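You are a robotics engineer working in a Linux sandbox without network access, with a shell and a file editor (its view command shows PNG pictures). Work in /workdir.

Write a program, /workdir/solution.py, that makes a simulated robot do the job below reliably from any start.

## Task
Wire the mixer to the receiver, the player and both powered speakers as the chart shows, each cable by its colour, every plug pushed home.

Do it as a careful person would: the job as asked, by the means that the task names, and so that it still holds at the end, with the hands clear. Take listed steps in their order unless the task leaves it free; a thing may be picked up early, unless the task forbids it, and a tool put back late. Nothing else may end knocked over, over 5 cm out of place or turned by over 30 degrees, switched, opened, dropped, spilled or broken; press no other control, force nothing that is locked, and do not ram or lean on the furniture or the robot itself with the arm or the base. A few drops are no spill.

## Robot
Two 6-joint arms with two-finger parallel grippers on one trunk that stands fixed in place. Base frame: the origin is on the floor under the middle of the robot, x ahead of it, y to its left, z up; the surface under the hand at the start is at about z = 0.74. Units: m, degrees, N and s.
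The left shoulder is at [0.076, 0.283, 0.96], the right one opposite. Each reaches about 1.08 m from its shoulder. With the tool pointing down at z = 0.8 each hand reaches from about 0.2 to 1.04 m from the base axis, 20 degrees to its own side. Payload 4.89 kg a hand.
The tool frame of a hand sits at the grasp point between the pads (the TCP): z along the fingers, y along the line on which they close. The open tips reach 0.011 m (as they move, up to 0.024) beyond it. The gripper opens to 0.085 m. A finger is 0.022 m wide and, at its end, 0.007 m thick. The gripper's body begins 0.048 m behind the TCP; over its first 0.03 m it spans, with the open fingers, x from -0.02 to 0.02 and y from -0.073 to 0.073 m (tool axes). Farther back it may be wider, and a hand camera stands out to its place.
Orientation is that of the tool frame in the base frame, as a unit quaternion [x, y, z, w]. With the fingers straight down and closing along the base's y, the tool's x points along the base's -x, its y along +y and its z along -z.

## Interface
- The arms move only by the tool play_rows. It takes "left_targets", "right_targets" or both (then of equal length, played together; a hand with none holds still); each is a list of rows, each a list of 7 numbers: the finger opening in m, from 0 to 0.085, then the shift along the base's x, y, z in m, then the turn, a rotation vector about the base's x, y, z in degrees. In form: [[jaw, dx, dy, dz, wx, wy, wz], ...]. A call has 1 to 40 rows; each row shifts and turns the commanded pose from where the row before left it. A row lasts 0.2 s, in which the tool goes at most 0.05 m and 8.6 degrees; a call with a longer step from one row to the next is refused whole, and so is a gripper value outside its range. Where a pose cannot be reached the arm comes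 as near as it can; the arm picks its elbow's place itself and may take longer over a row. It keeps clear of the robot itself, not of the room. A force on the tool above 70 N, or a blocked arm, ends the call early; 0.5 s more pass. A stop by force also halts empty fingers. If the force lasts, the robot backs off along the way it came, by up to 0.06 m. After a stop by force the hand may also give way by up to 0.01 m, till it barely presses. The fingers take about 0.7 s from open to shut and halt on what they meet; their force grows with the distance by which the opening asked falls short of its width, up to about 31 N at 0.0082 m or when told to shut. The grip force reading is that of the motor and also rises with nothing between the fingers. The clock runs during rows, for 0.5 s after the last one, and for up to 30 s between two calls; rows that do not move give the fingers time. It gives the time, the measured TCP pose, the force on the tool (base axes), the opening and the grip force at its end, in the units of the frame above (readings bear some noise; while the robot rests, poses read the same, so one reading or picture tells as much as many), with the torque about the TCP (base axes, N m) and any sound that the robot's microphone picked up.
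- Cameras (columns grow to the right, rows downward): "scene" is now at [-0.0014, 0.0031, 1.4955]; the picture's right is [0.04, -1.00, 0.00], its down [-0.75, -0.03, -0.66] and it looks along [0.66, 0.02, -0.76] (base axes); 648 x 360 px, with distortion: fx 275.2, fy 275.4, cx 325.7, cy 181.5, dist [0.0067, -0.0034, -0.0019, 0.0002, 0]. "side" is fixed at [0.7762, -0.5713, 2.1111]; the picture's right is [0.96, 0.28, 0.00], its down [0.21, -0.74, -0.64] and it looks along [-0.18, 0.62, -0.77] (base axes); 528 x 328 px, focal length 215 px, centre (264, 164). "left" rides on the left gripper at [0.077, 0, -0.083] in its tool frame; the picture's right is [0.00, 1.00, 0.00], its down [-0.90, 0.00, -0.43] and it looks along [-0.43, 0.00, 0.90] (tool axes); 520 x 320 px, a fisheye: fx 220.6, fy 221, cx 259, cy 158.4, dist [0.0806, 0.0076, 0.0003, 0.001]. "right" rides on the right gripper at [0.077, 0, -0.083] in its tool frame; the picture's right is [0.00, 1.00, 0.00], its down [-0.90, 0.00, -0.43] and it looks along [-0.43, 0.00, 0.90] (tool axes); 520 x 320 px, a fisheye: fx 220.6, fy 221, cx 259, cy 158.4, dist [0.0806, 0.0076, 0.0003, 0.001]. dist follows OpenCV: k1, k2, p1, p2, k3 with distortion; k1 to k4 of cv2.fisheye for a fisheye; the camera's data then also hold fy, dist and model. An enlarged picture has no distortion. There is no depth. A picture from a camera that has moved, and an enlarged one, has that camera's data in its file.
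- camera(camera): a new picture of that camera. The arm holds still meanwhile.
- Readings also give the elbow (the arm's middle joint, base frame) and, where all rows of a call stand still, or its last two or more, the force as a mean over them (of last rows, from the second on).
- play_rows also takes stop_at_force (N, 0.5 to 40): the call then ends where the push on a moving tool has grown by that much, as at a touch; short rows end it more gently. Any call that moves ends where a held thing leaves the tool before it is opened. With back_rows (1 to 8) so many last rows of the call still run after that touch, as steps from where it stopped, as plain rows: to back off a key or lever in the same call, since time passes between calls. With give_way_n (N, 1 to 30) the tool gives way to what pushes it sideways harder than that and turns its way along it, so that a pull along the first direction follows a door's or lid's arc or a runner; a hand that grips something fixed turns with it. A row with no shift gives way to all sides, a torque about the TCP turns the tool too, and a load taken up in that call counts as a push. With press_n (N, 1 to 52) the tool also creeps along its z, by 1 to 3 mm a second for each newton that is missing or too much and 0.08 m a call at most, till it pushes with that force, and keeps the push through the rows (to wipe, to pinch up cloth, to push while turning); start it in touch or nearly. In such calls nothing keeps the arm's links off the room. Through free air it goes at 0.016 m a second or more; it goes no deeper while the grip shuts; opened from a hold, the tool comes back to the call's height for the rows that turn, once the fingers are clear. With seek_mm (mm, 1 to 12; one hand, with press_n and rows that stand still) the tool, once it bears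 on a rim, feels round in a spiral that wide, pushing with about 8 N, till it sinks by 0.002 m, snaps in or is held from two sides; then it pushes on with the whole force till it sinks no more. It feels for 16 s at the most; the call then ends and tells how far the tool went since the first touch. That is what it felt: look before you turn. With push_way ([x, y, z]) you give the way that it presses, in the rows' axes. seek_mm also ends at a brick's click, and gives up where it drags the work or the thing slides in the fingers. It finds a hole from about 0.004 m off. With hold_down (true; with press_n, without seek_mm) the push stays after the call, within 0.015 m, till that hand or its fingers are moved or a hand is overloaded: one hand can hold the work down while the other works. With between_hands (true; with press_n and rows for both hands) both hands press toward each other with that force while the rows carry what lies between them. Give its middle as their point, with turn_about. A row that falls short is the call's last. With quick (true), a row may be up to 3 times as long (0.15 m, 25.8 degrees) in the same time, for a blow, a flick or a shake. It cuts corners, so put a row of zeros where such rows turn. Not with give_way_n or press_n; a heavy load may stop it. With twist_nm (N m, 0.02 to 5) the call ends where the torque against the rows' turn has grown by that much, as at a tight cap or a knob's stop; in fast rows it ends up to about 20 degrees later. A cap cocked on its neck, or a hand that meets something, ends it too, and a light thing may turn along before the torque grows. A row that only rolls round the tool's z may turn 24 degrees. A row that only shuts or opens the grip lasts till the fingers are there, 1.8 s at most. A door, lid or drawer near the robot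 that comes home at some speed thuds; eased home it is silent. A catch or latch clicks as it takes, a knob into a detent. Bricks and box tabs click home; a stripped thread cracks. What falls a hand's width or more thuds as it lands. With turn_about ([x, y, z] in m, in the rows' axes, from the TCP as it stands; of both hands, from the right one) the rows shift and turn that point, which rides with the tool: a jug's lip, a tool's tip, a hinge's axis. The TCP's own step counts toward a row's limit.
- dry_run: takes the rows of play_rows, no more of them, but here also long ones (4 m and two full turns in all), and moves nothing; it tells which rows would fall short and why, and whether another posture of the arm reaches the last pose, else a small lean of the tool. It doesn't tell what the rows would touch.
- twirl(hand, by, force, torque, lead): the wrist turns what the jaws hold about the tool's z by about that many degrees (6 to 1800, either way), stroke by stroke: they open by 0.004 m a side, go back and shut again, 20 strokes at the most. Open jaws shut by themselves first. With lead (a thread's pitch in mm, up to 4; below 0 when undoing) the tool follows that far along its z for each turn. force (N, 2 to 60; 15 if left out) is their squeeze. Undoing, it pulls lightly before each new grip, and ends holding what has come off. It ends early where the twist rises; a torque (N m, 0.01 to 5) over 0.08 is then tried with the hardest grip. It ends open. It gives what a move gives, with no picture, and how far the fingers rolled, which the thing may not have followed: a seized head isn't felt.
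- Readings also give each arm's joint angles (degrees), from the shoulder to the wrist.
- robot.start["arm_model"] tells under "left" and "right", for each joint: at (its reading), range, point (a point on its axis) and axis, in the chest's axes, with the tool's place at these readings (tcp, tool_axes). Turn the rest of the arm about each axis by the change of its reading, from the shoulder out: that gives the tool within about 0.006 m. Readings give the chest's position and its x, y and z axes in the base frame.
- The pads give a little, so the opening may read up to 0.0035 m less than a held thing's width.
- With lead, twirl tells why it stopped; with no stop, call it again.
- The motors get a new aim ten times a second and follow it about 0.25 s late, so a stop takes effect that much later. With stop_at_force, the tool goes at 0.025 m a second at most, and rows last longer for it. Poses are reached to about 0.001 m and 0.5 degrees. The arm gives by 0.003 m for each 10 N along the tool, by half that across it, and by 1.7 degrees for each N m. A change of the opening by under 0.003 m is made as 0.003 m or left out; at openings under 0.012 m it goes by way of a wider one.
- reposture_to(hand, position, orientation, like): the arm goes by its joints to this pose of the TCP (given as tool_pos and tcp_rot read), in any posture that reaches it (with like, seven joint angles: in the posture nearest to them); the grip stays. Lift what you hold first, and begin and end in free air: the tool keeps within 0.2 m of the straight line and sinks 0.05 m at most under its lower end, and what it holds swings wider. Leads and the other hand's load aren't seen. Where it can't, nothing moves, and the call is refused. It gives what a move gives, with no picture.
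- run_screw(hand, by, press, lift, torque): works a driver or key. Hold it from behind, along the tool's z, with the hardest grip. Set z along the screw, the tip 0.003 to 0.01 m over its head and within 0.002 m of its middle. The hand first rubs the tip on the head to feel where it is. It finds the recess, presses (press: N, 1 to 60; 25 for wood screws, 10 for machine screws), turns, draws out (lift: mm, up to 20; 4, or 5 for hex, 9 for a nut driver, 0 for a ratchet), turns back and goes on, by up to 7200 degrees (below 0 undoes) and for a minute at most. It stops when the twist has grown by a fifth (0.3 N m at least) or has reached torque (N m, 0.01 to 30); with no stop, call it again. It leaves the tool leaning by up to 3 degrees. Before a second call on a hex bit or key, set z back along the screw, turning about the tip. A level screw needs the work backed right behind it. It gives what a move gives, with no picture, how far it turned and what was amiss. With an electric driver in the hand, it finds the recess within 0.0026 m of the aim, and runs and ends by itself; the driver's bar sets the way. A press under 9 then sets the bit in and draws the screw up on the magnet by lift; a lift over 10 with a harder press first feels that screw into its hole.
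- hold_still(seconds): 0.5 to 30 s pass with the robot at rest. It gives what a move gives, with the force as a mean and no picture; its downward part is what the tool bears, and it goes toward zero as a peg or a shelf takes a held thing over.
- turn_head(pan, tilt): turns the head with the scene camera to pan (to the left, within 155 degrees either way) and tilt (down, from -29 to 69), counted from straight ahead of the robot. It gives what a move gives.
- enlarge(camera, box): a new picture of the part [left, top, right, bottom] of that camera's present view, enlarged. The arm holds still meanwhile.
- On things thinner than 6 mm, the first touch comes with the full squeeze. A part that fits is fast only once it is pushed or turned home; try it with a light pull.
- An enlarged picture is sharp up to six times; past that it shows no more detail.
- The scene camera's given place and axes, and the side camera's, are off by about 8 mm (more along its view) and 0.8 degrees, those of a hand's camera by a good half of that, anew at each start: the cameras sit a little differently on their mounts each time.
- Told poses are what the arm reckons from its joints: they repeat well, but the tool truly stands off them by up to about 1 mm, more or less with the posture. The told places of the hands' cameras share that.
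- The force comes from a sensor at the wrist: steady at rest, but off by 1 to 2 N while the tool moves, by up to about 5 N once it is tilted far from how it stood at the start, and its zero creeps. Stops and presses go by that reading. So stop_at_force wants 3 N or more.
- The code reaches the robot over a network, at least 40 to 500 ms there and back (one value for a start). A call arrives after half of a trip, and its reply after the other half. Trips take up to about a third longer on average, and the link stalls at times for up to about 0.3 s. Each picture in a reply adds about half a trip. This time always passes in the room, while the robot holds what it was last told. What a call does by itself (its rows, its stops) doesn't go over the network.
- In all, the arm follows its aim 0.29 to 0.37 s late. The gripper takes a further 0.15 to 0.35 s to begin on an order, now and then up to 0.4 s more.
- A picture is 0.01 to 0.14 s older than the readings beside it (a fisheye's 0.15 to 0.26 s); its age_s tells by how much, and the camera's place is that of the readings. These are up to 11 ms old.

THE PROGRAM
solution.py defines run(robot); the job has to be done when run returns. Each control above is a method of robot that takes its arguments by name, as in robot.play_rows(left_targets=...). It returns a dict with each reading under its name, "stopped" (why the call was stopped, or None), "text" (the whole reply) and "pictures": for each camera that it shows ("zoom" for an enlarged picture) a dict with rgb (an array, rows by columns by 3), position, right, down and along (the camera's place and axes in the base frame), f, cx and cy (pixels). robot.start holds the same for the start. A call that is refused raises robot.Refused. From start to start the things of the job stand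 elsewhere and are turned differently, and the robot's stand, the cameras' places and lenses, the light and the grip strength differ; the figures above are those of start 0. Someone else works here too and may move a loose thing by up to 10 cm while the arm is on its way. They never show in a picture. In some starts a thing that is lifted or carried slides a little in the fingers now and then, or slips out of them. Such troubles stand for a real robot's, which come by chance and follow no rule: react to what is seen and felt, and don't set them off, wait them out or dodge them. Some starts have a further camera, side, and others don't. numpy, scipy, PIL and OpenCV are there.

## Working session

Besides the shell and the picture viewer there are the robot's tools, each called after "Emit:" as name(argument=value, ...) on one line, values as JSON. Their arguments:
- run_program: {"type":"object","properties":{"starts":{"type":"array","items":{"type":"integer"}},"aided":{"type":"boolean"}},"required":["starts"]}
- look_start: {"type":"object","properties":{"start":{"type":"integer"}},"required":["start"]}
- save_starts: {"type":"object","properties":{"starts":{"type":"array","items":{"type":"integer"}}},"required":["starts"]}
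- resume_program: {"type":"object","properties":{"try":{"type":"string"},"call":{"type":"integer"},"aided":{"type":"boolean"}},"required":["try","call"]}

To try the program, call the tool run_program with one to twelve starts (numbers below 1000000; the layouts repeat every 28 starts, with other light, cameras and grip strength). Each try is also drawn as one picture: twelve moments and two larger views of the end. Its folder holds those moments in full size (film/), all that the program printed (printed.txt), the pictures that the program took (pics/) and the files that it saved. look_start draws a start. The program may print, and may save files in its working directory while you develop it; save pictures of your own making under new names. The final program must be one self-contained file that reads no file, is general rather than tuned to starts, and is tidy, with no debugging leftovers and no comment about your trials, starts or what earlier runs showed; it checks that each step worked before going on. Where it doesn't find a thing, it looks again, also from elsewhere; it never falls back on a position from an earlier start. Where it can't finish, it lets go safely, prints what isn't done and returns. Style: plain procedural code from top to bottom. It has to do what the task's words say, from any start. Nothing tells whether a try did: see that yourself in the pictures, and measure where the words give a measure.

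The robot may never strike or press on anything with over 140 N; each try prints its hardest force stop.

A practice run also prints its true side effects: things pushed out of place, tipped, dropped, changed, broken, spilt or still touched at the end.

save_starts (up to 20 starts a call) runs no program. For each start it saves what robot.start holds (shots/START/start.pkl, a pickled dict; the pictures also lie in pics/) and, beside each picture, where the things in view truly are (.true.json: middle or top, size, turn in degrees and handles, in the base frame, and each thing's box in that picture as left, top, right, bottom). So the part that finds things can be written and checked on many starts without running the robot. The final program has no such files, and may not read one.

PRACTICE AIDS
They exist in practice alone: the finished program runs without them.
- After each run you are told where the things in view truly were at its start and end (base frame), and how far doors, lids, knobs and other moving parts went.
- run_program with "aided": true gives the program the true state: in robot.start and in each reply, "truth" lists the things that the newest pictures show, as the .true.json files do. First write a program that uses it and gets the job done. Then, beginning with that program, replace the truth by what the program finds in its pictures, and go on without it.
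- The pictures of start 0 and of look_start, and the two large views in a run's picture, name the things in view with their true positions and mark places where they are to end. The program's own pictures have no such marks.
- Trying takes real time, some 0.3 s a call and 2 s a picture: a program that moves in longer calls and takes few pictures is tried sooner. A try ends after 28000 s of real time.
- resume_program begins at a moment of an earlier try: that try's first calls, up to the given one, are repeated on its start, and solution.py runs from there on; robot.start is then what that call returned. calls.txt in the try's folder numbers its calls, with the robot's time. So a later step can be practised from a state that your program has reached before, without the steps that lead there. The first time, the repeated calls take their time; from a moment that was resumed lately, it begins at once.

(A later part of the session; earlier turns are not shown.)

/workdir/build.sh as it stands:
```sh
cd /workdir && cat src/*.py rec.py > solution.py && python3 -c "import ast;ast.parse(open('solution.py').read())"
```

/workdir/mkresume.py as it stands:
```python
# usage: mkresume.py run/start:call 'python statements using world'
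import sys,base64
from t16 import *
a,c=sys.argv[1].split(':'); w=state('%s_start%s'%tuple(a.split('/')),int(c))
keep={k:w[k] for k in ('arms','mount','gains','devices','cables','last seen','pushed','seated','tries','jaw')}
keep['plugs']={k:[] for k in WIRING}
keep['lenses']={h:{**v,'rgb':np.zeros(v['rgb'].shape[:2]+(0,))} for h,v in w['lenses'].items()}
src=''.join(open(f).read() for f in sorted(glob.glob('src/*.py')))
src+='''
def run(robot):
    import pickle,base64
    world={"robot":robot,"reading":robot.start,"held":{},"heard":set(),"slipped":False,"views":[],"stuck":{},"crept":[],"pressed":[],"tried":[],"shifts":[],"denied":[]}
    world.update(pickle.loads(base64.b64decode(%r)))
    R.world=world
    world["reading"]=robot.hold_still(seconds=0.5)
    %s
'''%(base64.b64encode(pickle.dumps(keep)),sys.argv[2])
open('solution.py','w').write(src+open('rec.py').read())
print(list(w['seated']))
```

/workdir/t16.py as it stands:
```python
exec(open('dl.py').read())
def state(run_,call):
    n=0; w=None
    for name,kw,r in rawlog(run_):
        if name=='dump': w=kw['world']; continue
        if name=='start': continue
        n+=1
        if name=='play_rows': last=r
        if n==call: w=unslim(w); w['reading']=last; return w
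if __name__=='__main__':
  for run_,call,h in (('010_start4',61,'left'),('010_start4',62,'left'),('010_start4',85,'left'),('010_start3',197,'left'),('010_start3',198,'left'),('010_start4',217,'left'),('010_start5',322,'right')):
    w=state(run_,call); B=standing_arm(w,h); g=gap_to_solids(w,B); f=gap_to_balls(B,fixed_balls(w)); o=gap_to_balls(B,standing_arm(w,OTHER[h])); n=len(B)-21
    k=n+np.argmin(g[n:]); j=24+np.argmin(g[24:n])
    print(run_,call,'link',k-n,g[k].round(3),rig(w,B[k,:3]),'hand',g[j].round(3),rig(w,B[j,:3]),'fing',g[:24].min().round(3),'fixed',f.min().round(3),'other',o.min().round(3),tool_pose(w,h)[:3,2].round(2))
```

Emit:
resume_program(try="013_start21", call=408, aided=true)

```text
start 21: the program ran to its end; ended at 1439 s after 10 calls; force stops 0; side effects: none; picture: runs/014_start21/film.png
truly, at the start (base frame, m): white cable middle [0.496, -0.358, 0.743]; white female plug middle [0.575, -0.215, 0.749], turned -35.0 degrees; white male plug middle [0.608, -0.24, 0.749], turned -35.0 degrees; orange cable middle [0.793, -0.392, 0.743]; orange female plug middle [0.738, -0.267, 0.749], turned -157.0 degrees; orange male plug middle [0.775, -0.247, 0.749], turned 176.0 degrees; yellow cable middle [0.675, 0.328, 0.745]; yellow female plug middle [0.66, 0.202, 0.749], turned 0.0 degrees; yellow male plug middle [0.701, 0.201, 0.749], turned 4.0 degrees; green cable middle [0.802, 0.254, 0.743]; green female plug middle [0.776, 0.129, 0.749], turned 14.0 degrees; green male plug middle [0.817, 0.126, 0.749], turned 145.0 degrees; purple cable middle [0.603, 0.296, 0.748]; purple jack plug middle [0.532, 0.181, 0.747], turned -24.0 degrees; purple jack plug middle [0.561, 0.165, 0.747], turned -23.0 degrees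; left demo speaker input middle [0.836, 0.305, 0.845], slid to 0.0 (shut 0.0, open 0.0)
truly, at the end (base frame, m): white cable middle [0.644, 0.124, 0.864]; white female plug middle [0.628, -0.079, 0.8], turned 5.0 degrees; white male plug middle [0.816, 0.304, 0.845], turned -87.0 degrees; orange cable middle [0.648, -0.261, 0.814]; orange female plug middle [0.627, -0.12, 0.8], turned -29.0 degrees; orange male plug middle [0.816, -0.345, 0.844], turned -84.0 degrees; yellow cable middle [0.632, 0.01, 0.827]; yellow female plug middle [0.761, 0.026, 0.798], turned 92.0 degrees; yellow male plug middle [0.627, 0.08, 0.8], turned -84.0 degrees; green cable middle [0.669, 0.068, 0.808]; green female plug middle [0.757, -0.021, 0.801], turned 78.0 degrees; green male plug middle [0.628, 0.04, 0.8], turned -120.0 degrees; purple cable middle [0.642, -0.104, 0.843]; purple jack plug middle [0.77, -0.103, 0.852], turned 92.0 degrees; purple jack plug middle [0.627, 0.0, 0.791], turned -153.0 degrees; receiver output a middle [0.781, 0.027, 0.799], slid to -0.0 (shut 0.0, open 0.0)
truly, parts that move: left demo speaker input slides from 0 (shut) to 0 (open) mm: 0 at the start, 0 to 0 on the way, 0 at the end; demo mixer right output slides from 0 (shut) to 0 (open) mm: -0 at the start, -0 to -0 on the way, -0 at the end; right demo speaker input slides from 0 (shut) to 0 (open) mm: 0 at the start, 0 to 0 on the way, -0 at the end; right demo speaker link output slides from 0 (shut) to 0 (open) mm: 0 at the start, 0 to 0 on the way, 0 at the end; demo mixer left output slides from 0 (shut) to 0 (open) mm: -0 at the start, -0 to -0 on the way, -0 at the end; demo mixer channel two socket slides from 0 (shut) to 0 (open) mm: -0 at the start, -0 to -0 on the way, -0 at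 the end; receiver output a slides from 0 (shut) to 0 (open) mm: 0 at the start, 0 to 0 on the way, -0 at the end; left demo speaker link output slides from 0 (shut) to 0 (open) mm: 0 at the start, 0 to 0 on the way, 0 at the end
ne))
                                                                                 ~~~~~~^^^^^^^
  File "solution.py", line 1966, in slim
    return {k:s.slim(v) for k,v in x.items() if k not in('robot','pictures')}
              ~~~~~~^^^
  File "solution.py", line 1966, in slim
    return {k:s.slim(v) for k,v in x.items() if k not in('robot','pictures')}
              ~~~~~~^^^
  File "solution.py", line 1964, in slim
    if 'slim' not in x: x['slim']={k:(cv2.imencode('.png',v.astype(np.uint8))[1] if k=='rgb' else v) for k,v in x.items() if k in('rgb','hand','tool','focal','centre','fisheye','scale','arms','close')}
                                      ~~~~~~~~~~~~^^^^^^^^^^^^^^^^^^^^^^^^^^^
cv2.error: OpenCV(4.12.0) /io/opencv/modules/imgcodecs/src/loadsave.cpp:1612: error: (-215:Assertion failed) channels == 1 || channels == 3 || channels == 4 in function 'imencodeWithMetadata'


REAL {'hold_still': (1, 1), 'play_rows': (6, 19), 'enlarge': (3, 5)} 26 cpu 3
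```

```bash
cd /workdir && sed -i "s/{\*\*v,'rgb':np.zeros/{**v,'slim':{},'rgb':np.zeros/" mkresume.py && python3 mkresume.py 013/21:408 'check_sockets(world); stand_clear(world); print(len(world["seated"]))'
```

```text
['LINE 3', 'LINE OUT', 'OUT B', 'MIC 2', 'OUT A', 'MIC 1', 'OUT L', 'OUT R', 'right INPUT', 'left INPUT']
```

Emit:
resume_program(try="013_start21", call=408, aided=true)

```text
start 21: the program ran to its end; ended at 1613 s after 71 calls; force stops 0; side effects: none; picture: runs/015_start21/film.png
truly, at the start (base frame, m): white cable middle [0.496, -0.358, 0.743]; white female plug middle [0.575, -0.215, 0.749], turned -35.0 degrees; white male plug middle [0.608, -0.24, 0.749], turned -35.0 degrees; orange cable middle [0.793, -0.392, 0.743]; orange female plug middle [0.738, -0.267, 0.749], turned -157.0 degrees; orange male plug middle [0.775, -0.247, 0.749], turned 176.0 degrees; yellow cable middle [0.675, 0.328, 0.745]; yellow female plug middle [0.66, 0.202, 0.749], turned 0.0 degrees; yellow male plug middle [0.701, 0.201, 0.749], turned 4.0 degrees; green cable middle [0.802, 0.254, 0.743]; green female plug middle [0.776, 0.129, 0.749], turned 14.0 degrees; green male plug middle [0.817, 0.126, 0.749], turned 145.0 degrees; purple cable middle [0.603, 0.296, 0.748]; purple jack plug middle [0.532, 0.181, 0.747], turned -24.0 degrees; purple jack plug middle [0.561, 0.165, 0.747], turned -23.0 degrees; left demo speaker input middle [0.836, 0.305, 0.845], slid to 0.0 (shut 0.0, open 0.0)
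truly, at the end (base frame, m): white cable middle [0.644, 0.124, 0.864]; white female plug middle [0.628, -0.079, 0.8], turned 5.0 degrees; white male plug middle [0.816, 0.304, 0.845], turned -87.0 degrees; orange cable middle [0.647, -0.261, 0.816]; orange female plug middle [0.627, -0.12, 0.8], turned -29.0 degrees; orange male plug middle [0.816, -0.345, 0.844], turned -84.0 degrees; yellow cable middle [0.632, 0.01, 0.826]; yellow female plug middle [0.761, 0.026, 0.798], turned 92.0 degrees; yellow male plug middle [0.627, 0.08, 0.8], turned -84.0 degrees; green cable middle [0.671, 0.064, 0.806]; green female plug middle [0.761, -0.023, 0.799], turned 90.0 degrees; green male plug middle [0.628, 0.04, 0.8], turned -120.0 degrees; purple cable middle [0.642, -0.104, 0.846]; purple jack plug middle [0.77, -0.103, 0.852], turned 92.0 degrees; purple jack plug middle [0.627, 0.0, 0.791], turned -153.0 degrees
truly, parts that move: left demo speaker input slides from 0 (shut) to 0 (open) mm: 0 at the start, 0 to 0 on the way, 0 at the end; right demo speaker input slides from 0 (shut) to 0 (open) mm: -0 at the start, -0 to -0 on the way, 0 at the end; receiver output b slides from 0 (shut) to 0 (open) mm: 0.1 at the start, 0 to 0.1 on the way, -0 at the end; receiver output a slides from 0 (shut) to 0 (open) mm: -0 at the start, -0 to -0 on the way, -0 at the end; demo mixer right output slides from 0 (shut) to 0 (open) mm: -0 at the start, -0 to -0 on the way, -0 at the end; demo mixer left output slides from 0 (shut) to 0 (open) mm: -0 at the start, -0 to -0 on the way, -0 at the end; right demo speaker link output slides from 0 (shut) to 0 (open) mm: 0 at the start, 0 to 0 on the way, 0 at the end; demo mixer channel one socket slides from 0 (shut) to 0 (open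) mm: 0 at the start, 0 to 0 on the way, 0 at the end
10
REAL {'hold_still': (1, 2), 'play_rows': (44, 202), 'enlarge': (26, 41)} 278 cpu 34
```

```bash
cd /workdir && cut -c1-200 runs/015_start21/trace.txt; sh build.sh
```

```text
[10 1438s] review left INPUT 0.75 0.5
[16 1448s] review LINE 3 0.37 0.6
[16 1448s] review LINE OUT 0.67 0.2
[16 1448s] doubt OUT B 0.59 4.5
[23 1466s] review OUT B 0.63 4.4
[23 1466s] review MIC 2 0.47 0.6
[23 1466s] review OUT A 0.63 -0.1
[23 1466s] review MIC 1 0.5 0.2
[23 1466s] review OUT L 0.68 1.0
[23 1466s] review OUT R 0.64 -0.5
[30 1491s] review right INPUT 0.69 0.2
[38 1505s] survey [0.104 0.002 0.014] 4 {}
[38 1505s] GO green PRESS+OUTB R 2.3 66 [ 0.155 -0.004  0.011] [ 1.  -0.1 -0.1] [ 0.36 -0.04 -0.93] 0.032
[43 1537s] check 0.37 [-1.259 -0.572  0.044]
[44 1541s] reached [-0.543 -0.173 -0.363] [0.0, 0.2, 0.2]
[45 1543s] shut 0.0184 25.0 [-1.3, 1.4, 0.2]
[46 1547s] rocked [ 3.4  0.4 -1.4] [-26.1, 1.2, 2.3]
[55 1569s] review left INPUT 0.78 0.4
[62 1582s] review LINE 3 0.51 0.5
[62 1582s] review LINE OUT 0.62 -0.1
[62 1582s] review OUT B 0.57 0.1
[62 1582s] review MIC 2 0.53 0.7
[62 1582s] review OUT A 0.63 0.2
[62 1582s] review MIC 1 0.61 0.3
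[62 1582s] review OUT L 0.63 0.4
[62 1582s] review OUT R 0.64 -0.3
[68 1601s] review right INPUT 0.73 0.3
```

```bash
cd /workdir && for r in 010 011 012 013; do echo $r $(ls runs | grep ^$r | sed 's/.*start//' | awk '{printf "%d(%d) ", $1, $1%28}'); done; cp -r src src_v016; timeout 500 python3 fake.py 2>&1 | tail -8 | cut -c1-160
```

```text
010 0(0) 1(1) 3(3) 4(4) 5(5) 7(7)
011 0(0) 1(1) 10(10) 2(2) 3(3) 4(4) 5(5) 6(6) 7(7) 9(9)
012 0(0) 1(1) 11(11) 13(13) 15(15) 16(16) 17(17) 18(18) 2(2) 20(20) 4(4) 6(6)
013 21(21) 22(22) 23(23) 25(25) 26(26) 27(27) 31(3) 32(4) 34(6) 41(13) 45(17) 46(18)
[714 195] face green [ 0.155  0.096 -0.036] True None
[714 196] direct inf
ASIDE green OUTB+MIC2 L 22.5 90 [ 0.119  0.116 -0.037] [-0.5 -0.9  0.1] [-0.04 -0.06 -1.  ] 0.032
[744 200] laid [ 0.151  0.192 -0.037] [ 0.77 -0.64  0.  ] True
[783 201] doubt LINE 3 0.02 10.9
[808 204] review LINE 3 0.01 10.9
[808 205] doubt LINE OUT 0.0 32.0
[831 207] review LINE OUT 0.0 32.0
```

Emit:
run_program(starts=[36,40,42,47,52,33,35,37,38,28,29,30], aided=true)

```text
start 36: the program ran to its end; ended at 2334 s after 645 calls; force stops 2, the hardest at 70 N; side effects: none; picture: runs/016_start36/film.png
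truly, at the start (base frame, m): white cable middle [0.511, -0.424, 0.743]; white female plug middle [0.439, -0.277, 0.749], turned -168.0 degrees; white male plug middle [0.478, -0.264, 0.749], turned 26.0 degrees; orange cable middle [0.641, -0.48, 0.743]; orange female plug middle [0.591, -0.346, 0.749], turned -171.0 degrees; orange male plug middle [0.632, -0.338, 0.749], turned 24.0 degrees; yellow cable middle [0.608, 0.281, 0.758]; yellow female plug middle [0.578, 0.156, 0.751], turned 177.0 degrees; yellow male plug middle [0.607, 0.157, 0.75], turned 179.0 degrees; green cable middle [0.617, 0.163, 0.745]; green female plug middle [0.622, 0.04, 0.749], turned -163.0 degrees; green male plug middle [0.67, 0.041, 0.749], turned 18.0 degrees; purple cable middle [0.598, 0.264, 0.748]; purple jack plug middle [0.481, 0.179, 0.747], turned 130.0 degrees; purple jack plug middle [0.52, 0.164, 0.747], turned 144.0 degrees; right demo speaker input middle [0.736, -0.395, 0.845], slid to 0.0 (shut 0.0, open 0.0)
truly, at the end (base frame, m): white cable middle [0.571, 0.04, 0.83]; white female plug middle [0.528, -0.128, 0.8], turned -2.0 degrees; white male plug middle [0.716, 0.255, 0.846], turned -105.0 degrees; orange cable middle [0.55, -0.317, 0.815]; orange female plug middle [0.528, -0.171, 0.8], turned -3.0 degrees; orange male plug middle [0.716, -0.395, 0.845], turned -86.0 degrees; yellow cable middle [0.534, 0.004, 0.815]; yellow female plug middle [0.661, -0.022, 0.798], turned -85.0 degrees; yellow male plug middle [0.527, 0.031, 0.8], turned -62.0 degrees; green cable middle [0.586, -0.074, 0.794]; green female plug middle [0.661, -0.073, 0.8], turned -82.0 degrees; green male plug middle [0.528, -0.011, 0.801], turned -173.0 degrees; purple cable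 middle [0.557, -0.055, 0.831]; purple jack plug middle [0.67, -0.152, 0.852], turned -91.0 degrees; purple jack plug middle [0.527, -0.05, 0.791], turned 163.0 degrees; right demo speaker link output middle [0.737, -0.455, 0.845], slid to 0.0 (shut 0.0, open 0.0)
truly, parts that move: right demo speaker input slides from 0 (shut) to 0 (open) mm: 0 at the start, 0 to 0 on the way, 0 at the end; demo mixer right output slides from 0 (shut) to 0 (open) mm: -0 at the start, -0 to -0 on the way, -0 at the end; right demo speaker link output slides from 0 (shut) to 0 (open) mm: 0 at the start, 0 to 0 on the way, 0 at the end; demo mixer left output slides from 0 (shut) to 0 (open) mm: -0 at the start, -0 to -0 on the way, -0 at the end; demo mixer channel two socket slides from 0 (shut) to 0 (open) mm: -0 at the start, -0 to -0 on the way, -0 at the end; left demo speaker link output slides from 0 (shut) to 0 (open) mm: 0 at the start, 0 to 0 on the way, 0 at the end; left demo speaker input slides from 0 (shut) to 0 (open) mm: 0 at the start, 0 to 0 on the way, 0 at the end; receiver output b slides from 0 (shut) to 0 (open) mm: 0 at the start, 0 to 0 on the way, -0 at the end
All ten plugs are home.
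REAL {'play_rows': (438, 3812), 'enlarge': (207, 371)} 5109 cpu 578

start 40: the program ran to its end; ended at 1708 s after 493 calls; force stops 0; side effects: none; picture: runs/016_start40/film.png
truly, at the start (base frame, m): white cable middle [0.731, -0.412, 0.745]; white female plug middle [0.731, -0.246, 0.749], turned -6.0 degrees; white male plug middle [0.773, -0.258, 0.749], turned -10.0 degrees; orange cable middle [0.815, -0.399, 0.745]; orange female plug middle [0.885, -0.275, 0.749], turned 143.0 degrees; orange male plug middle [0.92, -0.299, 0.749], turned 141.0 degrees; yellow cable middle [0.775, 0.273, 0.745]; yellow female plug middle [0.759, 0.146, 0.75], turned 168.0 degrees; yellow male plug middle [0.802, 0.147, 0.75], turned -140.0 degrees; green cable middle [0.815, 0.138, 0.743]; green female plug middle [0.815, 0.01, 0.749], turned 54.0 degrees; green male plug middle [0.857, 0.017, 0.749], turned 153.0 degrees; purple cable middle [0.673, 0.303, 0.743]; purple jack plug middle [0.627, 0.174, 0.747], turned 7.0 degrees; purple jack plug middle [0.668, 0.166, 0.747], turned 154.0 degrees; demo mixer right output middle [0.727, -0.17, 0.78], slid to -0.0 (shut 0.0, open 0.0)
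truly, at the end (base frame, m): white cable middle [0.76, 0.035, 0.832]; white female plug middle [0.727, -0.13, 0.8], turned -5.0 degrees; white male plug middle [0.916, 0.254, 0.844], turned -86.0 degrees; orange cable middle [0.766, -0.231, 0.844]; orange female plug middle [0.728, -0.17, 0.8], turned 132.0 degrees; orange male plug middle [0.916, -0.394, 0.845], turned 85.0 degrees; yellow cable middle [0.727, -0.039, 0.843]; yellow female plug middle [0.861, -0.023, 0.799], turned -90.0 degrees; yellow male plug middle [0.727, 0.03, 0.8], turned 2.0 degrees; green cable middle [0.771, 0.026, 0.82]; green female plug middle [0.861, -0.073, 0.798], turned -90.0 degrees; green male plug middle [0.728, -0.01, 0.8], turned 172.0 degrees; purple cable middle [0.722, -0.144, 0.87]; purple jack plug middle [0.727, -0.05, 0.791], turned -178.0 degrees; purple jack plug middle [0.87, -0.153, 0.852], turned 90.0 degrees
truly, parts that move: demo mixer right output slides from 0 (shut) to 0 (open) mm: -0 at the start, -0 to -0 on the way, -0 at the end; right demo speaker input slides from 0 (shut) to 0 (open) mm: 0 at the start, 0 to 0 on the way, 0 at the end; right demo speaker link output slides from 0 (shut) to 0 (open) mm: 0 at the start, 0 to 0 on the way, 0 at the end; demo mixer left output slides from 0 (shut) to 0 (open) mm: -0 at the start, -0 to -0 on the way, -0 at the end; demo mixer channel two socket slides from 0 (shut) to 0 (open) mm: -0 at the start, -0 to -0 on the way, -0 at the end; left demo speaker link output slides from 0 (shut) to 0 (open) mm: 0 at the start, 0 to 0 on the way, 0 at the end; left demo speaker input slides from 0 (shut) to 0 (open) mm: 0 at the start, 0 to 0 on the way, 0 at the end; receiver output b slides from 0 (shut) to 0 (open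) mm: 0 at the start, 0 to 0 on the way, 0 at the end
All ten plugs are home.
REAL {'play_rows': (347, 2499), 'enlarge': (146, 278)} 3437 cpu 333

start 42: the program ran to its end; ended at 2003 s after 566 calls; force stops 0; side effects: none; picture: runs/016_start42/film.png
truly, at the start (base frame, m): white cable middle [0.752, -0.247, 0.743]; white female plug middle [0.683, -0.1, 0.749], turned -169.0 degrees; white male plug middle [0.722, -0.087, 0.749], turned 25.0 degrees; orange cable middle [0.891, -0.231, 0.743]; orange female plug middle [0.834, -0.109, 0.749], turned -155.0 degrees; orange male plug middle [0.869, -0.087, 0.749], turned -180.0 degrees; yellow cable middle [0.854, 0.355, 0.743]; yellow female plug middle [0.823, 0.23, 0.749], turned 28.0 degrees; yellow male plug middle [0.864, 0.227, 0.749], turned 140.0 degrees; green cable middle [0.786, 0.427, 0.743]; green female plug middle [0.768, 0.3, 0.749], turned 46.0 degrees; green male plug middle [0.81, 0.301, 0.749], turned 150.0 degrees; purple cable middle [0.558, 0.47, 0.742]; purple jack plug middle [0.623, 0.349, 0.747], turned -143.0 degrees; purple jack plug middle [0.656, 0.374, 0.747], turned -143.0 degrees; demo mixer right output middle [0.727, 0.03, 0.78], slid to -0.0 (shut 0.0, open 0.0)
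truly, at the end (base frame, m): white cable middle [0.795, 0.26, 0.855]; white female plug middle [0.728, 0.071, 0.8], turned 11.0 degrees; white male plug middle [0.916, 0.453, 0.845], turned 95.0 degrees; orange cable middle [0.75, -0.111, 0.813]; orange female plug middle [0.726, 0.029, 0.8], turned 1.0 degrees; orange male plug middle [0.915, -0.195, 0.846], turned -93.0 degrees; yellow cable middle [0.73, 0.173, 0.848]; yellow female plug middle [0.861, 0.177, 0.799], turned -90.0 degrees; yellow male plug middle [0.727, 0.229, 0.8], turned 48.0 degrees; green cable middle [0.745, 0.12, 0.867]; green female plug middle [0.861, 0.127, 0.799], turned 91.0 degrees; green male plug middle [0.727, 0.19, 0.8], turned -175.0 degrees; purple cable middle [0.76, 0.054, 0.873]; purple jack plug middle [0.727, 0.15, 0.791], turned 170.0 degrees; purple jack plug middle [0.87, 0.047, 0.852], turned 89.0 degrees
truly, parts that move: demo mixer right output slides from 0 (shut) to 0 (open) mm: -0 at the start, -0 to -0 on the way, -0 at the end; demo mixer channel two socket slides from 0 (shut) to 0 (open) mm: -0 at the start, -0 to -0 on the way, -0 at the end; right demo speaker input slides from 0 (shut) to 0 (open) mm: 0 at the start, 0 to 0 on the way, -0 at the end; right demo speaker link output slides from 0 (shut) to 0 (open) mm: 0 at the start, 0 to 0 on the way, 0 at the end; demo mixer channel one socket slides from 0 (shut) to 0 (open) mm: -0 at the start, -0 to -0 on the way, -0 at the end; receiver output a slides from 0 (shut) to 0 (open) mm: 0 at the start, 0 to 0.1 on the way, 0.1 at the end; left demo speaker link output slides from 0 (shut) to 0 (open) mm: 0 at the start, 0 to 0 on the way, 0 at the end; left demo speaker input slides from 0 (shut) to 0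 (open) mm: 0 at the start, 0 to 0 on the way, 0 at the end
All ten plugs are home.
REAL {'play_rows': (397, 3069), 'enlarge': (169, 333)} 4091 cpu 384

start 47: the program ran to its end; ended at 1447 s after 378 calls; force stops 0; side effects: none; picture: runs/016_start47/film.png
truly, at the start (base frame, m): white cable middle [0.558, -0.281, 0.743]; white female plug middle [0.499, -0.129, 0.749], turned -174.0 degrees; white male plug middle [0.539, -0.119, 0.749], turned 22.0 degrees; orange cable middle [0.666, -0.192, 0.743]; orange female plug middle [0.736, -0.067, 0.749], turned 139.0 degrees; orange male plug middle [0.769, -0.092, 0.749], turned -29.0 degrees; yellow cable middle [0.657, 0.416, 0.745]; yellow female plug middle [0.624, 0.298, 0.75], turned -157.0 degrees; yellow male plug middle [0.662, 0.287, 0.749], turned -106.0 degrees; green cable middle [0.751, 0.354, 0.743]; green female plug middle [0.77, 0.226, 0.749], turned 17.0 degrees; green male plug middle [0.807, 0.241, 0.749], turned 179.0 degrees; purple cable middle [0.589, 0.407, 0.743]; purple jack plug middle [0.562, 0.272, 0.747], turned 12.0 degrees; purple jack plug middle [0.603, 0.27, 0.747], turned 177.0 degrees; demo mixer right output middle [0.627, -0.02, 0.78], slid to -0.0 (shut 0.0, open 0.0)
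truly, at the end (base frame, m): white cable middle [0.724, 0.23, 0.847]; white female plug middle [0.626, 0.021, 0.8], turned 43.0 degrees; white male plug middle [0.816, 0.404, 0.846], turned 97.0 degrees; orange cable middle [0.653, -0.164, 0.815]; orange female plug middle [0.627, -0.02, 0.8], turned 17.0 degrees; orange male plug middle [0.816, -0.245, 0.844], turned -88.0 degrees; yellow cable middle [0.621, 0.11, 0.846]; yellow female plug middle [0.761, 0.127, 0.799], turned -91.0 degrees; yellow male plug middle [0.626, 0.179, 0.8], turned -11.0 degrees; green cable middle [0.628, 0.112, 0.822]; green female plug middle [0.761, 0.077, 0.798], turned 93.0 degrees; green male plug middle [0.628, 0.14, 0.8], turned -61.0 degrees; purple cable middle [0.621, 0.045, 0.869]; purple jack plug middle [0.627, 0.1, 0.791], turned 177.0 degrees; purple jack plug middle [0.77, -0.003, 0.852], turned 90.0 degrees
truly, parts that move: demo mixer right output slides from 0 (shut) to 0 (open) mm: -0 at the start, -0 to -0 on the way, -0 at the end; demo mixer channel one socket slides from 0 (shut) to 0 (open) mm: -0 at the start, -0 to -0 on the way, -0 at the end; right demo speaker input slides from 0 (shut) to 0 (open) mm: 0 at the start, 0 to 0 on the way, -0 at the end; right demo speaker link output slides from 0 (shut) to 0 (open) mm: 0 at the start, 0 to 0 on the way, 0 at the end; demo mixer left output slides from 0 (shut) to 0 (open) mm: -0 at the start, -0 to -0 on the way, -0 at the end; demo mixer channel two socket slides from 0 (shut) to 0 (open) mm: -0 at the start, -0 to -0 on the way, -0 at the end; receiver output a slides from 0 (shut) to 0 (open) mm: 0 at the start, 0 to 0 on the way, 0 at the end; left demo speaker link output slides from 0 (shut) to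 0 (open) mm: 0 at the start, 0 to 0 on the way, 0 at the end
All ten plugs are home.
REAL {'play_rows': (258, 2287), 'enlarge': (120, 276)} 3166 cpu 255

start 52: the program ran to its end; ended at 1516 s after 424 calls; force stops 0; side effects: none; picture: runs/016_start52/film.png
truly, at the start (base frame, m): white cable middle [0.699, -0.209, 0.746]; white female plug middle [0.613, -0.068, 0.749], turned 24.0 degrees; white male plug middle [0.651, -0.054, 0.749], turned 26.0 degrees; orange cable middle [0.725, -0.221, 0.744]; orange female plug middle [0.698, -0.077, 0.75], turned -111.0 degrees; orange male plug middle [0.744, -0.082, 0.749], turned -172.0 degrees; yellow cable middle [0.716, 0.42, 0.743]; yellow female plug middle [0.661, 0.304, 0.749], turned 22.0 degrees; yellow male plug middle [0.701, 0.293, 0.749], turned 128.0 degrees; green cable middle [0.796, 0.345, 0.747]; green female plug middle [0.819, 0.268, 0.749], turned 150.0 degrees; green male plug middle [0.855, 0.246, 0.749], turned 9.0 degrees; purple cable middle [0.507, 0.47, 0.743]; purple jack plug middle [0.485, 0.334, 0.747], turned 18.0 degrees; purple jack plug middle [0.527, 0.334, 0.747], turned 165.0 degrees; demo mixer right output middle [0.627, 0.03, 0.78], slid to -0.0 (shut 0.0, open 0.0)
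truly, at the end (base frame, m): white cable middle [0.685, 0.269, 0.828]; white female plug middle [0.627, 0.071, 0.8], turned 80.0 degrees; white male plug middle [0.816, 0.454, 0.844], turned -88.0 degrees; orange cable middle [0.644, -0.111, 0.826]; orange female plug middle [0.625, 0.03, 0.8], turned -95.0 degrees; orange male plug middle [0.816, -0.196, 0.845], turned 92.0 degrees; yellow cable middle [0.656, 0.141, 0.839]; yellow female plug middle [0.761, 0.177, 0.798], turned 95.0 degrees; yellow male plug middle [0.627, 0.23, 0.8], turned -179.0 degrees; green cable middle [0.635, 0.114, 0.827]; green female plug middle [0.761, 0.127, 0.798], turned 91.0 degrees; green male plug middle [0.627, 0.19, 0.8], turned -93.0 degrees; purple cable middle [0.619, 0.055, 0.824]; purple jack plug middle [0.77, 0.047, 0.852], turned -91.0 degrees; purple jack plug middle [0.627, 0.15, 0.791], turned 178.0 degrees
truly, parts that move: demo mixer right output slides from 0 (shut) to 0 (open) mm: -0 at the start, -0 to -0 on the way, -0 at the end; demo mixer channel two socket slides from 0 (shut) to 0 (open) mm: -0 at the start, -0 to -0 on the way, -0 at the end; right demo speaker input slides from 0 (shut) to 0 (open) mm: 0 at the start, 0 to 0 on the way, 0 at the end; right demo speaker link output slides from 0 (shut) to 0 (open) mm: 0 at the start, 0 to 0 on the way, 0 at the end; demo mixer channel one socket slides from 0 (shut) to 0 (open) mm: -0 at the start, -0 to -0 on the way, -0 at the end; demo mixer left output slides from 0 (shut) to 0 (open) mm: -0 at the start, -0 to -0 on the way, -0 at the end; receiver output a slides from 0 (shut) to 0 (open) mm: 0 at the start, 0 to 0 on the way, -0 at the end; left demo speaker link output slides from 0 (shut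) to 0 (open) mm: 0 at the start, 0 to 0 on the way, 0 at the end
All ten plugs are home.
REAL {'play_rows': (297, 2304), 'enlarge': (127, 254)} 3165 cpu 295

start 33: the program ran to its end; ended at 1318 s after 371 calls; force stops 0; side effects: none; picture: runs/016_start33/film.png
truly, at the start (base frame, m): white cable middle [0.612, -0.315, 0.743]; white female plug middle [0.533, -0.172, 0.749], turned -166.0 degrees; white male plug middle [0.571, -0.157, 0.749], turned 28.0 degrees; orange cable middle [0.742, -0.284, 0.743]; orange female plug middle [0.691, -0.155, 0.749], turned -163.0 degrees; orange male plug middle [0.728, -0.139, 0.749], turned 113.0 degrees; yellow cable middle [0.622, 0.428, 0.743]; yellow female plug middle [0.596, 0.303, 0.749], turned 30.0 degrees; yellow male plug middle [0.638, 0.301, 0.749], turned 142.0 degrees; green cable middle [0.744, 0.323, 0.743]; green female plug middle [0.701, 0.203, 0.749], turned 5.0 degrees; green male plug middle [0.742, 0.194, 0.749], turned 132.0 degrees; purple cable middle [0.502, 0.443, 0.743]; purple jack plug middle [0.478, 0.307, 0.747], turned 17.0 degrees; purple jack plug middle [0.52, 0.306, 0.747], turned 164.0 degrees; left demo speaker input middle [0.786, 0.405, 0.845], slid to 0.0 (shut 0.0, open 0.0)
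truly, at the end (base frame, m): white cable middle [0.674, 0.232, 0.831]; white female plug middle [0.578, 0.021, 0.8], turned 75.0 degrees; white male plug middle [0.765, 0.404, 0.846], turned 157.0 degrees; orange cable middle [0.609, -0.156, 0.808]; orange female plug middle [0.577, -0.02, 0.8], turned 37.0 degrees; orange male plug middle [0.766, -0.246, 0.845], turned 94.0 degrees; yellow cable middle [0.569, 0.111, 0.828]; yellow female plug middle [0.711, 0.127, 0.799], turned -90.0 degrees; yellow male plug middle [0.579, 0.18, 0.8], turned 166.0 degrees; green cable middle [0.578, 0.111, 0.824]; green female plug middle [0.711, 0.077, 0.799], turned 90.0 degrees; green male plug middle [0.578, 0.14, 0.8], turned -72.0 degrees; purple cable middle [0.571, 0.035, 0.859]; purple jack plug middle [0.577, 0.1, 0.791], turned 180.0 degrees; purple jack plug middle [0.72, -0.003, 0.852], turned 90.0 degrees
truly, parts that move: left demo speaker input slides from 0 (shut) to 0 (open) mm: 0 at the start, 0 to 0 on the way, 0 at the end; demo mixer channel one socket slides from 0 (shut) to 0 (open) mm: -0 at the start, -0 to -0 on the way, -0 at the end; right demo speaker input slides from 0 (shut) to 0 (open) mm: 0 at the start, 0 to 0 on the way, -0 at the end; right demo speaker link output slides from 0 (shut) to 0 (open) mm: 0 at the start, 0 to 0 on the way, 0 at the end; demo mixer left output slides from 0 (shut) to 0 (open) mm: -0 at the start, -0 to -0 on the way, -0 at the end; receiver output a slides from 0 (shut) to 0 (open) mm: 0 at the start, 0 to 0 on the way, 0 at the end; left demo speaker link output slides from 0 (shut) to 0 (open) mm: 0 at the start, 0 to 0 on the way, 0 at the end; demo mixer channel two socket slides from 0 (shut) to 0 (open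) mm: -0 at the start, -0 to -0 on the way, -0 at the end
All ten plugs are home.
REAL {'play_rows': (257, 2083), 'enlarge': (114, 226)} 2778 cpu 214

start 35: the program ran to its end; ended at 1391 s after 419 calls; force stops 0; side effects: none; picture: runs/016_start35/film.png
truly, at the start (base frame, m): white cable middle [0.591, -0.301, 0.743]; white female plug middle [0.567, -0.14, 0.749], turned 174.0 degrees; white male plug middle [0.608, -0.139, 0.749], turned 8.0 degrees; orange cable middle [0.787, -0.256, 0.743]; orange female plug middle [0.792, -0.113, 0.749], turned 166.0 degrees; orange male plug middle [0.832, -0.12, 0.749], turned 1.0 degrees; yellow cable middle [0.681, 0.418, 0.743]; yellow female plug middle [0.653, 0.293, 0.749], turned 29.0 degrees; yellow male plug middle [0.695, 0.291, 0.749], turned 142.0 degrees; green cable middle [0.796, 0.35, 0.743]; green female plug middle [0.792, 0.226, 0.749], turned 15.0 degrees; green male plug middle [0.835, 0.225, 0.749], turned 23.0 degrees; purple cable middle [0.513, 0.425, 0.743]; purple jack plug middle [0.522, 0.288, 0.747], turned 31.0 degrees; purple jack plug middle [0.563, 0.297, 0.747], turned 178.0 degrees; demo mixer channel one socket middle [0.627, 0.18, 0.78], slid to -0.0 (shut 0.0, open 0.0)
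truly, at the end (base frame, m): white cable middle [0.726, 0.227, 0.85]; white female plug middle [0.628, 0.022, 0.801], turned 123.0 degrees; white male plug middle [0.816, 0.404, 0.846], turned 93.0 degrees; orange cable middle [0.658, -0.153, 0.806]; orange female plug middle [0.626, -0.021, 0.801], turned 49.0 degrees; orange male plug middle [0.816, -0.244, 0.844], turned 87.0 degrees; yellow cable middle [0.637, 0.093, 0.842]; yellow female plug middle [0.761, 0.127, 0.799], turned -93.0 degrees; yellow male plug middle [0.627, 0.18, 0.8], turned 179.0 degrees; green cable middle [0.635, 0.061, 0.836]; green female plug middle [0.761, 0.078, 0.798], turned 89.0 degrees; green male plug middle [0.628, 0.14, 0.8], turned -147.0 degrees; purple cable middle [0.622, 0.003, 0.821]; purple jack plug middle [0.77, -0.003, 0.852], turned -91.0 degrees; purple jack plug middle [0.627, 0.1, 0.791], turned 179.0 degrees
truly, parts that move: demo mixer channel one socket slides from 0 (shut) to 0 (open) mm: -0 at the start, -0 to -0 on the way, -0 at the end; demo mixer right output slides from 0 (shut) to 0 (open) mm: -0 at the start, -0 to -0 on the way, -0 at the end; right demo speaker input slides from 0 (shut) to 0 (open) mm: 0 at the start, 0 to 0 on the way, -0 at the end; right demo speaker link output slides from 0 (shut) to 0 (open) mm: 0 at the start, 0 to 0 on the way, 0 at the end; demo mixer left output slides from 0 (shut) to 0 (open) mm: -0 at the start, -0 to -0 on the way, -0 at the end; demo mixer channel two socket slides from 0 (shut) to 0 (open) mm: -0 at the start, -0 to -0 on the way, -0 at the end; receiver output a slides from 0 (shut) to 0 (open) mm: 0 at the start, 0 to 0 on the way, -0 at the end; left demo speaker link output slides from 0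 (shut) to 0 (open) mm: 0 at the start, 0 to 0 on the way, 0 at the end
All ten plugs are home.
REAL {'play_rows': (291, 2170), 'enlarge': (128, 231)} 2954 cpu 264

start 37: the program ran to its end; ended at 1491 s after 423 calls; force stops 0; side effects: none; picture: runs/016_start37/film.png
truly, at the start (base frame, m): white cable middle [0.594, -0.421, 0.743]; white female plug middle [0.533, -0.269, 0.749], turned -172.0 degrees; white male plug middle [0.573, -0.259, 0.749], turned 22.0 degrees; orange cable middle [0.738, -0.333, 0.743]; orange female plug middle [0.687, -0.201, 0.749], turned -166.0 degrees; orange male plug middle [0.725, -0.189, 0.749], turned 32.0 degrees; yellow cable middle [0.587, 0.336, 0.743]; yellow female plug middle [0.623, 0.21, 0.749], turned 32.0 degrees; yellow male plug middle [0.67, 0.238, 0.749], turned 94.0 degrees; green cable middle [0.674, 0.247, 0.745]; green female plug middle [0.691, 0.121, 0.749], turned 20.0 degrees; green male plug middle [0.731, 0.13, 0.749], turned 18.0 degrees; purple cable middle [0.483, 0.314, 0.743]; purple jack plug middle [0.454, 0.18, 0.747], turned 15.0 degrees; purple jack plug middle [0.496, 0.177, 0.747], turned 162.0 degrees; demo mixer channel one socket middle [0.577, 0.08, 0.78], slid to -0.0 (shut 0.0, open 0.0)
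truly, at the end (base frame, m): white cable middle [0.657, 0.117, 0.826]; white female plug middle [0.578, -0.079, 0.8], turned -6.0 degrees; white male plug middle [0.766, 0.305, 0.845], turned 96.0 degrees; orange cable middle [0.6, -0.264, 0.814]; orange female plug middle [0.577, -0.12, 0.8], turned -4.0 degrees; orange male plug middle [0.766, -0.345, 0.844], turned -86.0 degrees; yellow cable middle [0.563, 0.047, 0.835]; yellow female plug middle [0.711, 0.027, 0.799], turned -90.0 degrees; yellow male plug middle [0.577, 0.08, 0.8], turned -23.0 degrees; green cable middle [0.569, 0.014, 0.82]; green female plug middle [0.711, -0.023, 0.798], turned 90.0 degrees; green male plug middle [0.578, 0.039, 0.8], turned 101.0 degrees; purple cable middle [0.626, -0.083, 0.811]; purple jack plug middle [0.577, 0.0, 0.791], turned -180.0 degrees; purple jack plug middle [0.72, -0.103, 0.852], turned 90.0 degrees
truly, parts that move: demo mixer channel one socket slides from 0 (shut) to 0 (open) mm: -0 at the start, -0 to -0 on the way, -0 at the end; demo mixer right output slides from 0 (shut) to 0 (open) mm: -0 at the start, -0 to -0 on the way, -0 at the end; right demo speaker input slides from 0 (shut) to 0 (open) mm: 0 at the start, 0 to 0 on the way, -0 at the end; right demo speaker link output slides from 0 (shut) to 0 (open) mm: 0 at the start, 0 to 0 on the way, 0 at the end; demo mixer left output slides from 0 (shut) to 0 (open) mm: -0 at the start, -0 to -0 on the way, -0 at the end; demo mixer channel two socket slides from 0 (shut) to 0 (open) mm: -0 at the start, -0 to -0 on the way, -0 at the end; receiver output a slides from 0 (shut) to 0 (open) mm: 0 at the start, 0 to 0 on the way, 0 at the end; left demo speaker link output slides from 0 (shut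) to 0 (open) mm: 0 at the start, 0 to 0 on the way, 0 at the end
All ten plugs are home.
REAL {'play_rows': (296, 2164), 'enlarge': (127, 231)} 2953 cpu 283

start 38: the program ran to its end; ended at 1461 s after 437 calls; force stops 1, the hardest at 92 N; side effects: none; picture: runs/016_start38/film.png
truly, at the start (base frame, m): white cable middle [0.483, -0.327, 0.742]; white female plug middle [0.546, -0.176, 0.749], turned -29.0 degrees; white male plug middle [0.582, -0.198, 0.749], turned -29.0 degrees; orange cable middle [0.798, -0.293, 0.743]; orange female plug middle [0.756, -0.16, 0.749], turned -167.0 degrees; orange male plug middle [0.795, -0.147, 0.749], turned 94.0 degrees; yellow cable middle [0.694, 0.368, 0.743]; yellow female plug middle [0.671, 0.242, 0.749], turned 35.0 degrees; yellow male plug middle [0.712, 0.241, 0.749], turned 145.0 degrees; green cable middle [0.741, 0.291, 0.743]; green female plug middle [0.739, 0.16, 0.749], turned -168.0 degrees; green male plug middle [0.775, 0.18, 0.749], turned -168.0 degrees; purple cable middle [0.509, 0.357, 0.743]; purple jack plug middle [0.516, 0.22, 0.747], turned 30.0 degrees; purple jack plug middle [0.557, 0.229, 0.747], turned 177.0 degrees; demo mixer right output middle [0.627, -0.07, 0.78], slid to -0.0 (shut 0.0, open 0.0)
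truly, at the end (base frame, m): white cable middle [0.725, 0.154, 0.829]; white female plug middle [0.628, -0.03, 0.8], turned 61.0 degrees; white male plug middle [0.816, 0.355, 0.845], turned -86.0 degrees; orange cable middle [0.66, -0.206, 0.808]; orange female plug middle [0.627, -0.07, 0.8], turned 33.0 degrees; orange male plug middle [0.816, -0.295, 0.846], turned -93.0 degrees; yellow cable middle [0.66, 0.041, 0.816]; yellow female plug middle [0.761, 0.077, 0.798], turned -90.0 degrees; yellow male plug middle [0.626, 0.132, 0.801], turned -179.0 degrees; green cable middle [0.618, 0.019, 0.812]; green female plug middle [0.761, 0.027, 0.799], turned 92.0 degrees; green male plug middle [0.628, 0.09, 0.8], turned 168.0 degrees; purple cable middle [0.623, -0.085, 0.827]; purple jack plug middle [0.635, 0.057, 0.793], turned 141.0 degrees; purple jack plug middle [0.77, -0.053, 0.852], turned 90.0 degrees
truly, parts that move: demo mixer right output slides from 0 (shut) to 0 (open) mm: -0 at the start, -0 to -0 on the way, -0 at the end; demo mixer channel one socket slides from 0 (shut) to 0 (open) mm: -0 at the start, -0 to -0 on the way, -0 at the end; right demo speaker input slides from 0 (shut) to 0 (open) mm: 0 at the start, 0 to 0 on the way, -0 at the end; right demo speaker link output slides from 0 (shut) to 0 (open) mm: 0 at the start, 0 to 0 on the way, 0 at the end; demo mixer left output slides from 0 (shut) to 0 (open) mm: -0 at the start, -0 to -0 on the way, -0 at the end; demo mixer channel two socket slides from 0 (shut) to 0 (open) mm: -0 at the start, -0 to -0 on the way, -0 at the end; receiver output a slides from 0 (shut) to 0 (open) mm: 0 at the start, 0 to 0 on the way, 0 at the end; left demo speaker link output slides from 0 (shut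) to 0 (open) mm: 0 at the start, 0 to 0 on the way, 0 at the end
All ten plugs are home.
REAL {'play_rows': (302, 2221), 'enlarge': (135, 264)} 3058 cpu 278

start 28: the program ran to its end; ended at 2097 s after 619 calls; force stops 0; side effects: none; picture: runs/016_start28/film.png
truly, at the start (base frame, m): white cable middle [0.714, -0.254, 0.743]; white female plug middle [0.66, -0.1, 0.749], turned -175.0 degrees; white male plug middle [0.701, -0.092, 0.749], turned 19.0 degrees; orange cable middle [0.743, -0.336, 0.744]; orange female plug middle [0.7, -0.208, 0.749], turned -169.0 degrees; orange male plug middle [0.737, -0.191, 0.749], turned 148.0 degrees; yellow cable middle [0.653, 0.36, 0.743]; yellow female plug middle [0.617, 0.237, 0.749], turned 25.0 degrees; yellow male plug middle [0.658, 0.231, 0.749], turned 137.0 degrees; green cable middle [0.76, 0.305, 0.743]; green female plug middle [0.74, 0.198, 0.749], turned -9.0 degrees; green male plug middle [0.777, 0.177, 0.749], turned 9.0 degrees; purple cable middle [0.559, 0.379, 0.743]; purple jack plug middle [0.518, 0.248, 0.747], turned 9.0 degrees; purple jack plug middle [0.559, 0.241, 0.747], turned 156.0 degrees; right demo speaker input middle [0.786, -0.295, 0.845], slid to 0.0 (shut 0.0, open 0.0)
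truly, at the end (base frame, m): white cable middle [0.68, 0.119, 0.847]; white female plug middle [0.577, -0.032, 0.801], turned 1.0 degrees; white male plug middle [0.766, 0.354, 0.845], turned -87.0 degrees; orange cable middle [0.64, -0.138, 0.831]; orange female plug middle [0.577, -0.069, 0.8], turned 117.0 degrees; orange male plug middle [0.765, -0.294, 0.844], turned 88.0 degrees; yellow cable middle [0.602, 0.044, 0.854]; yellow female plug middle [0.711, 0.077, 0.799], turned -89.0 degrees; yellow male plug middle [0.578, 0.13, 0.8], turned 178.0 degrees; green cable middle [0.599, 0.022, 0.853]; green female plug middle [0.711, 0.028, 0.799], turned 88.0 degrees; green male plug middle [0.577, 0.09, 0.8], turned -164.0 degrees; purple cable middle [0.59, -0.045, 0.827]; purple jack plug middle [0.577, 0.05, 0.791], turned 178.0 degrees; purple jack plug middle [0.72, -0.053, 0.852], turned 89.0 degrees
truly, parts that move: right demo speaker input slides from 0 (shut) to 0 (open) mm: 0 at the start, 0 to 0.1 on the way, 0 at the end; demo mixer channel one socket slides from 0 (shut) to 0 (open) mm: -0 at the start, -0 to -0 on the way, -0 at the end; right demo speaker link output slides from 0 (shut) to 0 (open) mm: 0 at the start, 0 to 0 on the way, 0 at the end; demo mixer left output slides from 0 (shut) to 0 (open) mm: -0 at the start, -0 to -0 on the way, -0 at the end; demo mixer channel two socket slides from 0 (shut) to 0 (open) mm: -0 at the start, -0 to -0 on the way, -0 at the end; receiver output a slides from 0 (shut) to 0 (open) mm: 0 at the start, 0 to 0 on the way, -0 at the end; left demo speaker link output slides from 0 (shut) to 0 (open) mm: 0 at the start, 0 to 0 on the way, 0 at the end; left demo speaker input slides from 0 (shut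) to 0 (open) mm: 0 at the start, 0 to 0 on the way, -0 at the end
All ten plugs are home.
REAL {'play_rows': (437, 3402), 'enlarge': (182, 341)} 4384 cpu 394

start 29: the program ran to its end; ended at 1470 s after 434 calls; force stops 0; side effects: none; picture: runs/016_start29/film.png
truly, at the start (base frame, m): white cable middle [0.522, -0.34, 0.743]; white female plug middle [0.531, -0.177, 0.749], turned 162.0 degrees; white male plug middle [0.572, -0.185, 0.749], turned 0.0 degrees; orange cable middle [0.643, -0.216, 0.743]; orange female plug middle [0.714, -0.092, 0.749], turned 139.0 degrees; orange male plug middle [0.747, -0.117, 0.749], turned -28.0 degrees; yellow cable middle [0.645, 0.355, 0.743]; yellow female plug middle [0.662, 0.227, 0.749], turned 51.0 degrees; yellow male plug middle [0.702, 0.239, 0.749], turned 154.0 degrees; green cable middle [0.807, 0.28, 0.743]; green female plug middle [0.772, 0.168, 0.749], turned -8.0 degrees; green male plug middle [0.81, 0.149, 0.749], turned -7.0 degrees; purple cable middle [0.49, 0.367, 0.743]; purple jack plug middle [0.513, 0.232, 0.747], turned 41.0 degrees; purple jack plug middle [0.552, 0.245, 0.747], turned -177.0 degrees; demo mixer right output middle [0.627, -0.07, 0.78], slid to -0.0 (shut 0.0, open 0.0)
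truly, at the end (base frame, m): white cable middle [0.691, 0.169, 0.832]; white female plug middle [0.628, -0.029, 0.8], turned -3.0 degrees; white male plug middle [0.816, 0.355, 0.845], turned 89.0 degrees; orange cable middle [0.648, -0.219, 0.823]; orange female plug middle [0.627, -0.071, 0.8], turned 2.0 degrees; orange male plug middle [0.816, -0.295, 0.844], turned -88.0 degrees; yellow cable middle [0.63, 0.13, 0.852]; yellow female plug middle [0.761, 0.077, 0.799], turned -91.0 degrees; yellow male plug middle [0.627, 0.129, 0.8], turned -180.0 degrees; green cable middle [0.649, 0.022, 0.852]; green female plug middle [0.761, 0.026, 0.799], turned 92.0 degrees; green male plug middle [0.628, 0.09, 0.8], turned -43.0 degrees; purple cable middle [0.712, -0.024, 0.848]; purple jack plug middle [0.77, -0.053, 0.852], turned -89.0 degrees; purple jack plug middle [0.627, 0.05, 0.791], turned -179.0 degrees
truly, parts that move: demo mixer right output slides from 0 (shut) to 0 (open) mm: -0 at the start, -0 to -0 on the way, -0 at the end; demo mixer channel one socket slides from 0 (shut) to 0 (open) mm: -0 at the start, -0 to -0 on the way, -0 at the end; right demo speaker input slides from 0 (shut) to 0 (open) mm: 0 at the start, 0 to 0 on the way, -0 at the end; right demo speaker link output slides from 0 (shut) to 0 (open) mm: 0 at the start, 0 to 0 on the way, 0 at the end; demo mixer left output slides from 0 (shut) to 0 (open) mm: -0 at the start, -0 to -0 on the way, -0 at the end; demo mixer channel two socket slides from 0 (shut) to 0 (open) mm: -0 at the start, -0 to -0 on the way, -0 at the end; left demo speaker link output slides from 0 (shut) to 0 (open) mm: 0 at the start, 0 to 0 on the way, 0 at the end; left demo speaker input slides from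 0 (shut) to 0 (open) mm: 0 at the start, 0 to 0 on the way, 0 at the end
All ten plugs are home.
REAL {'play_rows': (299, 2033), 'enlarge': (135, 261)} 2806 cpu 299

start 30: the program ran to its end; ended at 2350 s after 678 calls; force stops 0; side effects: none; picture: runs/016_start30/film.png
truly, at the start (base frame, m): white cable middle [0.361, -0.406, 0.737]; white female plug middle [0.414, -0.251, 0.749], turned -30.0 degrees; white male plug middle [0.451, -0.272, 0.749], turned -26.0 degrees; orange cable middle [0.704, -0.404, 0.743]; orange female plug middle [0.67, -0.271, 0.749], turned -168.0 degrees; orange male plug middle [0.709, -0.259, 0.749], turned 155.0 degrees; yellow cable middle [0.506, 0.227, 0.751]; yellow female plug middle [0.548, 0.116, 0.749], turned -145.0 degrees; yellow male plug middle [0.571, 0.114, 0.749], turned -145.0 degrees; green cable middle [0.63, 0.17, 0.743]; green female plug middle [0.632, 0.041, 0.749], turned 54.0 degrees; green male plug middle [0.673, 0.049, 0.749], turned 157.0 degrees; purple cable middle [0.481, 0.253, 0.746]; purple jack plug middle [0.411, 0.141, 0.749], turned 171.0 degrees; purple jack plug middle [0.452, 0.121, 0.747], turned 171.0 degrees; right demo speaker input middle [0.736, -0.395, 0.845], slid to 0.0 (shut 0.0, open 0.0)
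truly, at the end (base frame, m): white cable middle [0.596, 0.062, 0.831]; white female plug middle [0.527, -0.13, 0.8], turned 28.0 degrees; white male plug middle [0.716, 0.254, 0.845], turned -88.0 degrees; orange cable middle [0.564, -0.3, 0.806]; orange female plug middle [0.526, -0.171, 0.801], turned 60.0 degrees; orange male plug middle [0.716, -0.395, 0.844], turned -88.0 degrees; yellow cable middle [0.562, -0.036, 0.874]; yellow female plug middle [0.661, -0.023, 0.8], turned -92.0 degrees; yellow male plug middle [0.527, 0.03, 0.8], turned -180.0 degrees; green cable middle [0.594, -0.069, 0.869]; green female plug middle [0.661, -0.073, 0.799], turned 91.0 degrees; green male plug middle [0.528, -0.01, 0.8], turned -44.0 degrees; purple cable middle [0.524, -0.145, 0.827]; purple jack plug middle [0.67, -0.153, 0.852], turned -90.0 degrees; purple jack plug middle [0.527, -0.05, 0.791], turned 5.0 degrees; right demo speaker link output middle [0.736, -0.455, 0.845], slid to 0.0 (shut 0.0, open 0.0)
truly, parts that move: right demo speaker input slides from 0 (shut) to 0 (open) mm: 0 at the start, 0 to 0 on the way, -0 at the end; demo mixer right output slides from 0 (shut) to 0 (open) mm: -0 at the start, -0 to -0 on the way, -0 at the end; right demo speaker link output slides from 0 (shut) to 0 (open) mm: 0 at the start, 0 to 0 on the way, 0 at the end; demo mixer left output slides from 0 (shut) to 0 (open) mm: -0 at the start, -0 to -0 on the way, -0 at the end; demo mixer channel two socket slides from 0 (shut) to 0 (open) mm: -0 at the start, -0 to -0 on the way, -0 at the end; left demo speaker link output slides from 0 (shut) to 0 (open) mm: 0 at the start, 0 to 0 on the way, -0 at the end; left demo speaker input slides from 0 (shut) to 0 (open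) mm: 0 at the start, 0 to 0 on the way, 0 at the end; receiver output b slides from 0 (shut) to 0 (open) mm: 0 at the start, 0 to 0 on the way, 0 at the end
All ten plugs are home.
REAL {'play_rows': (477, 3939), 'enlarge': (201, 400)} 5191 cpu 456
```

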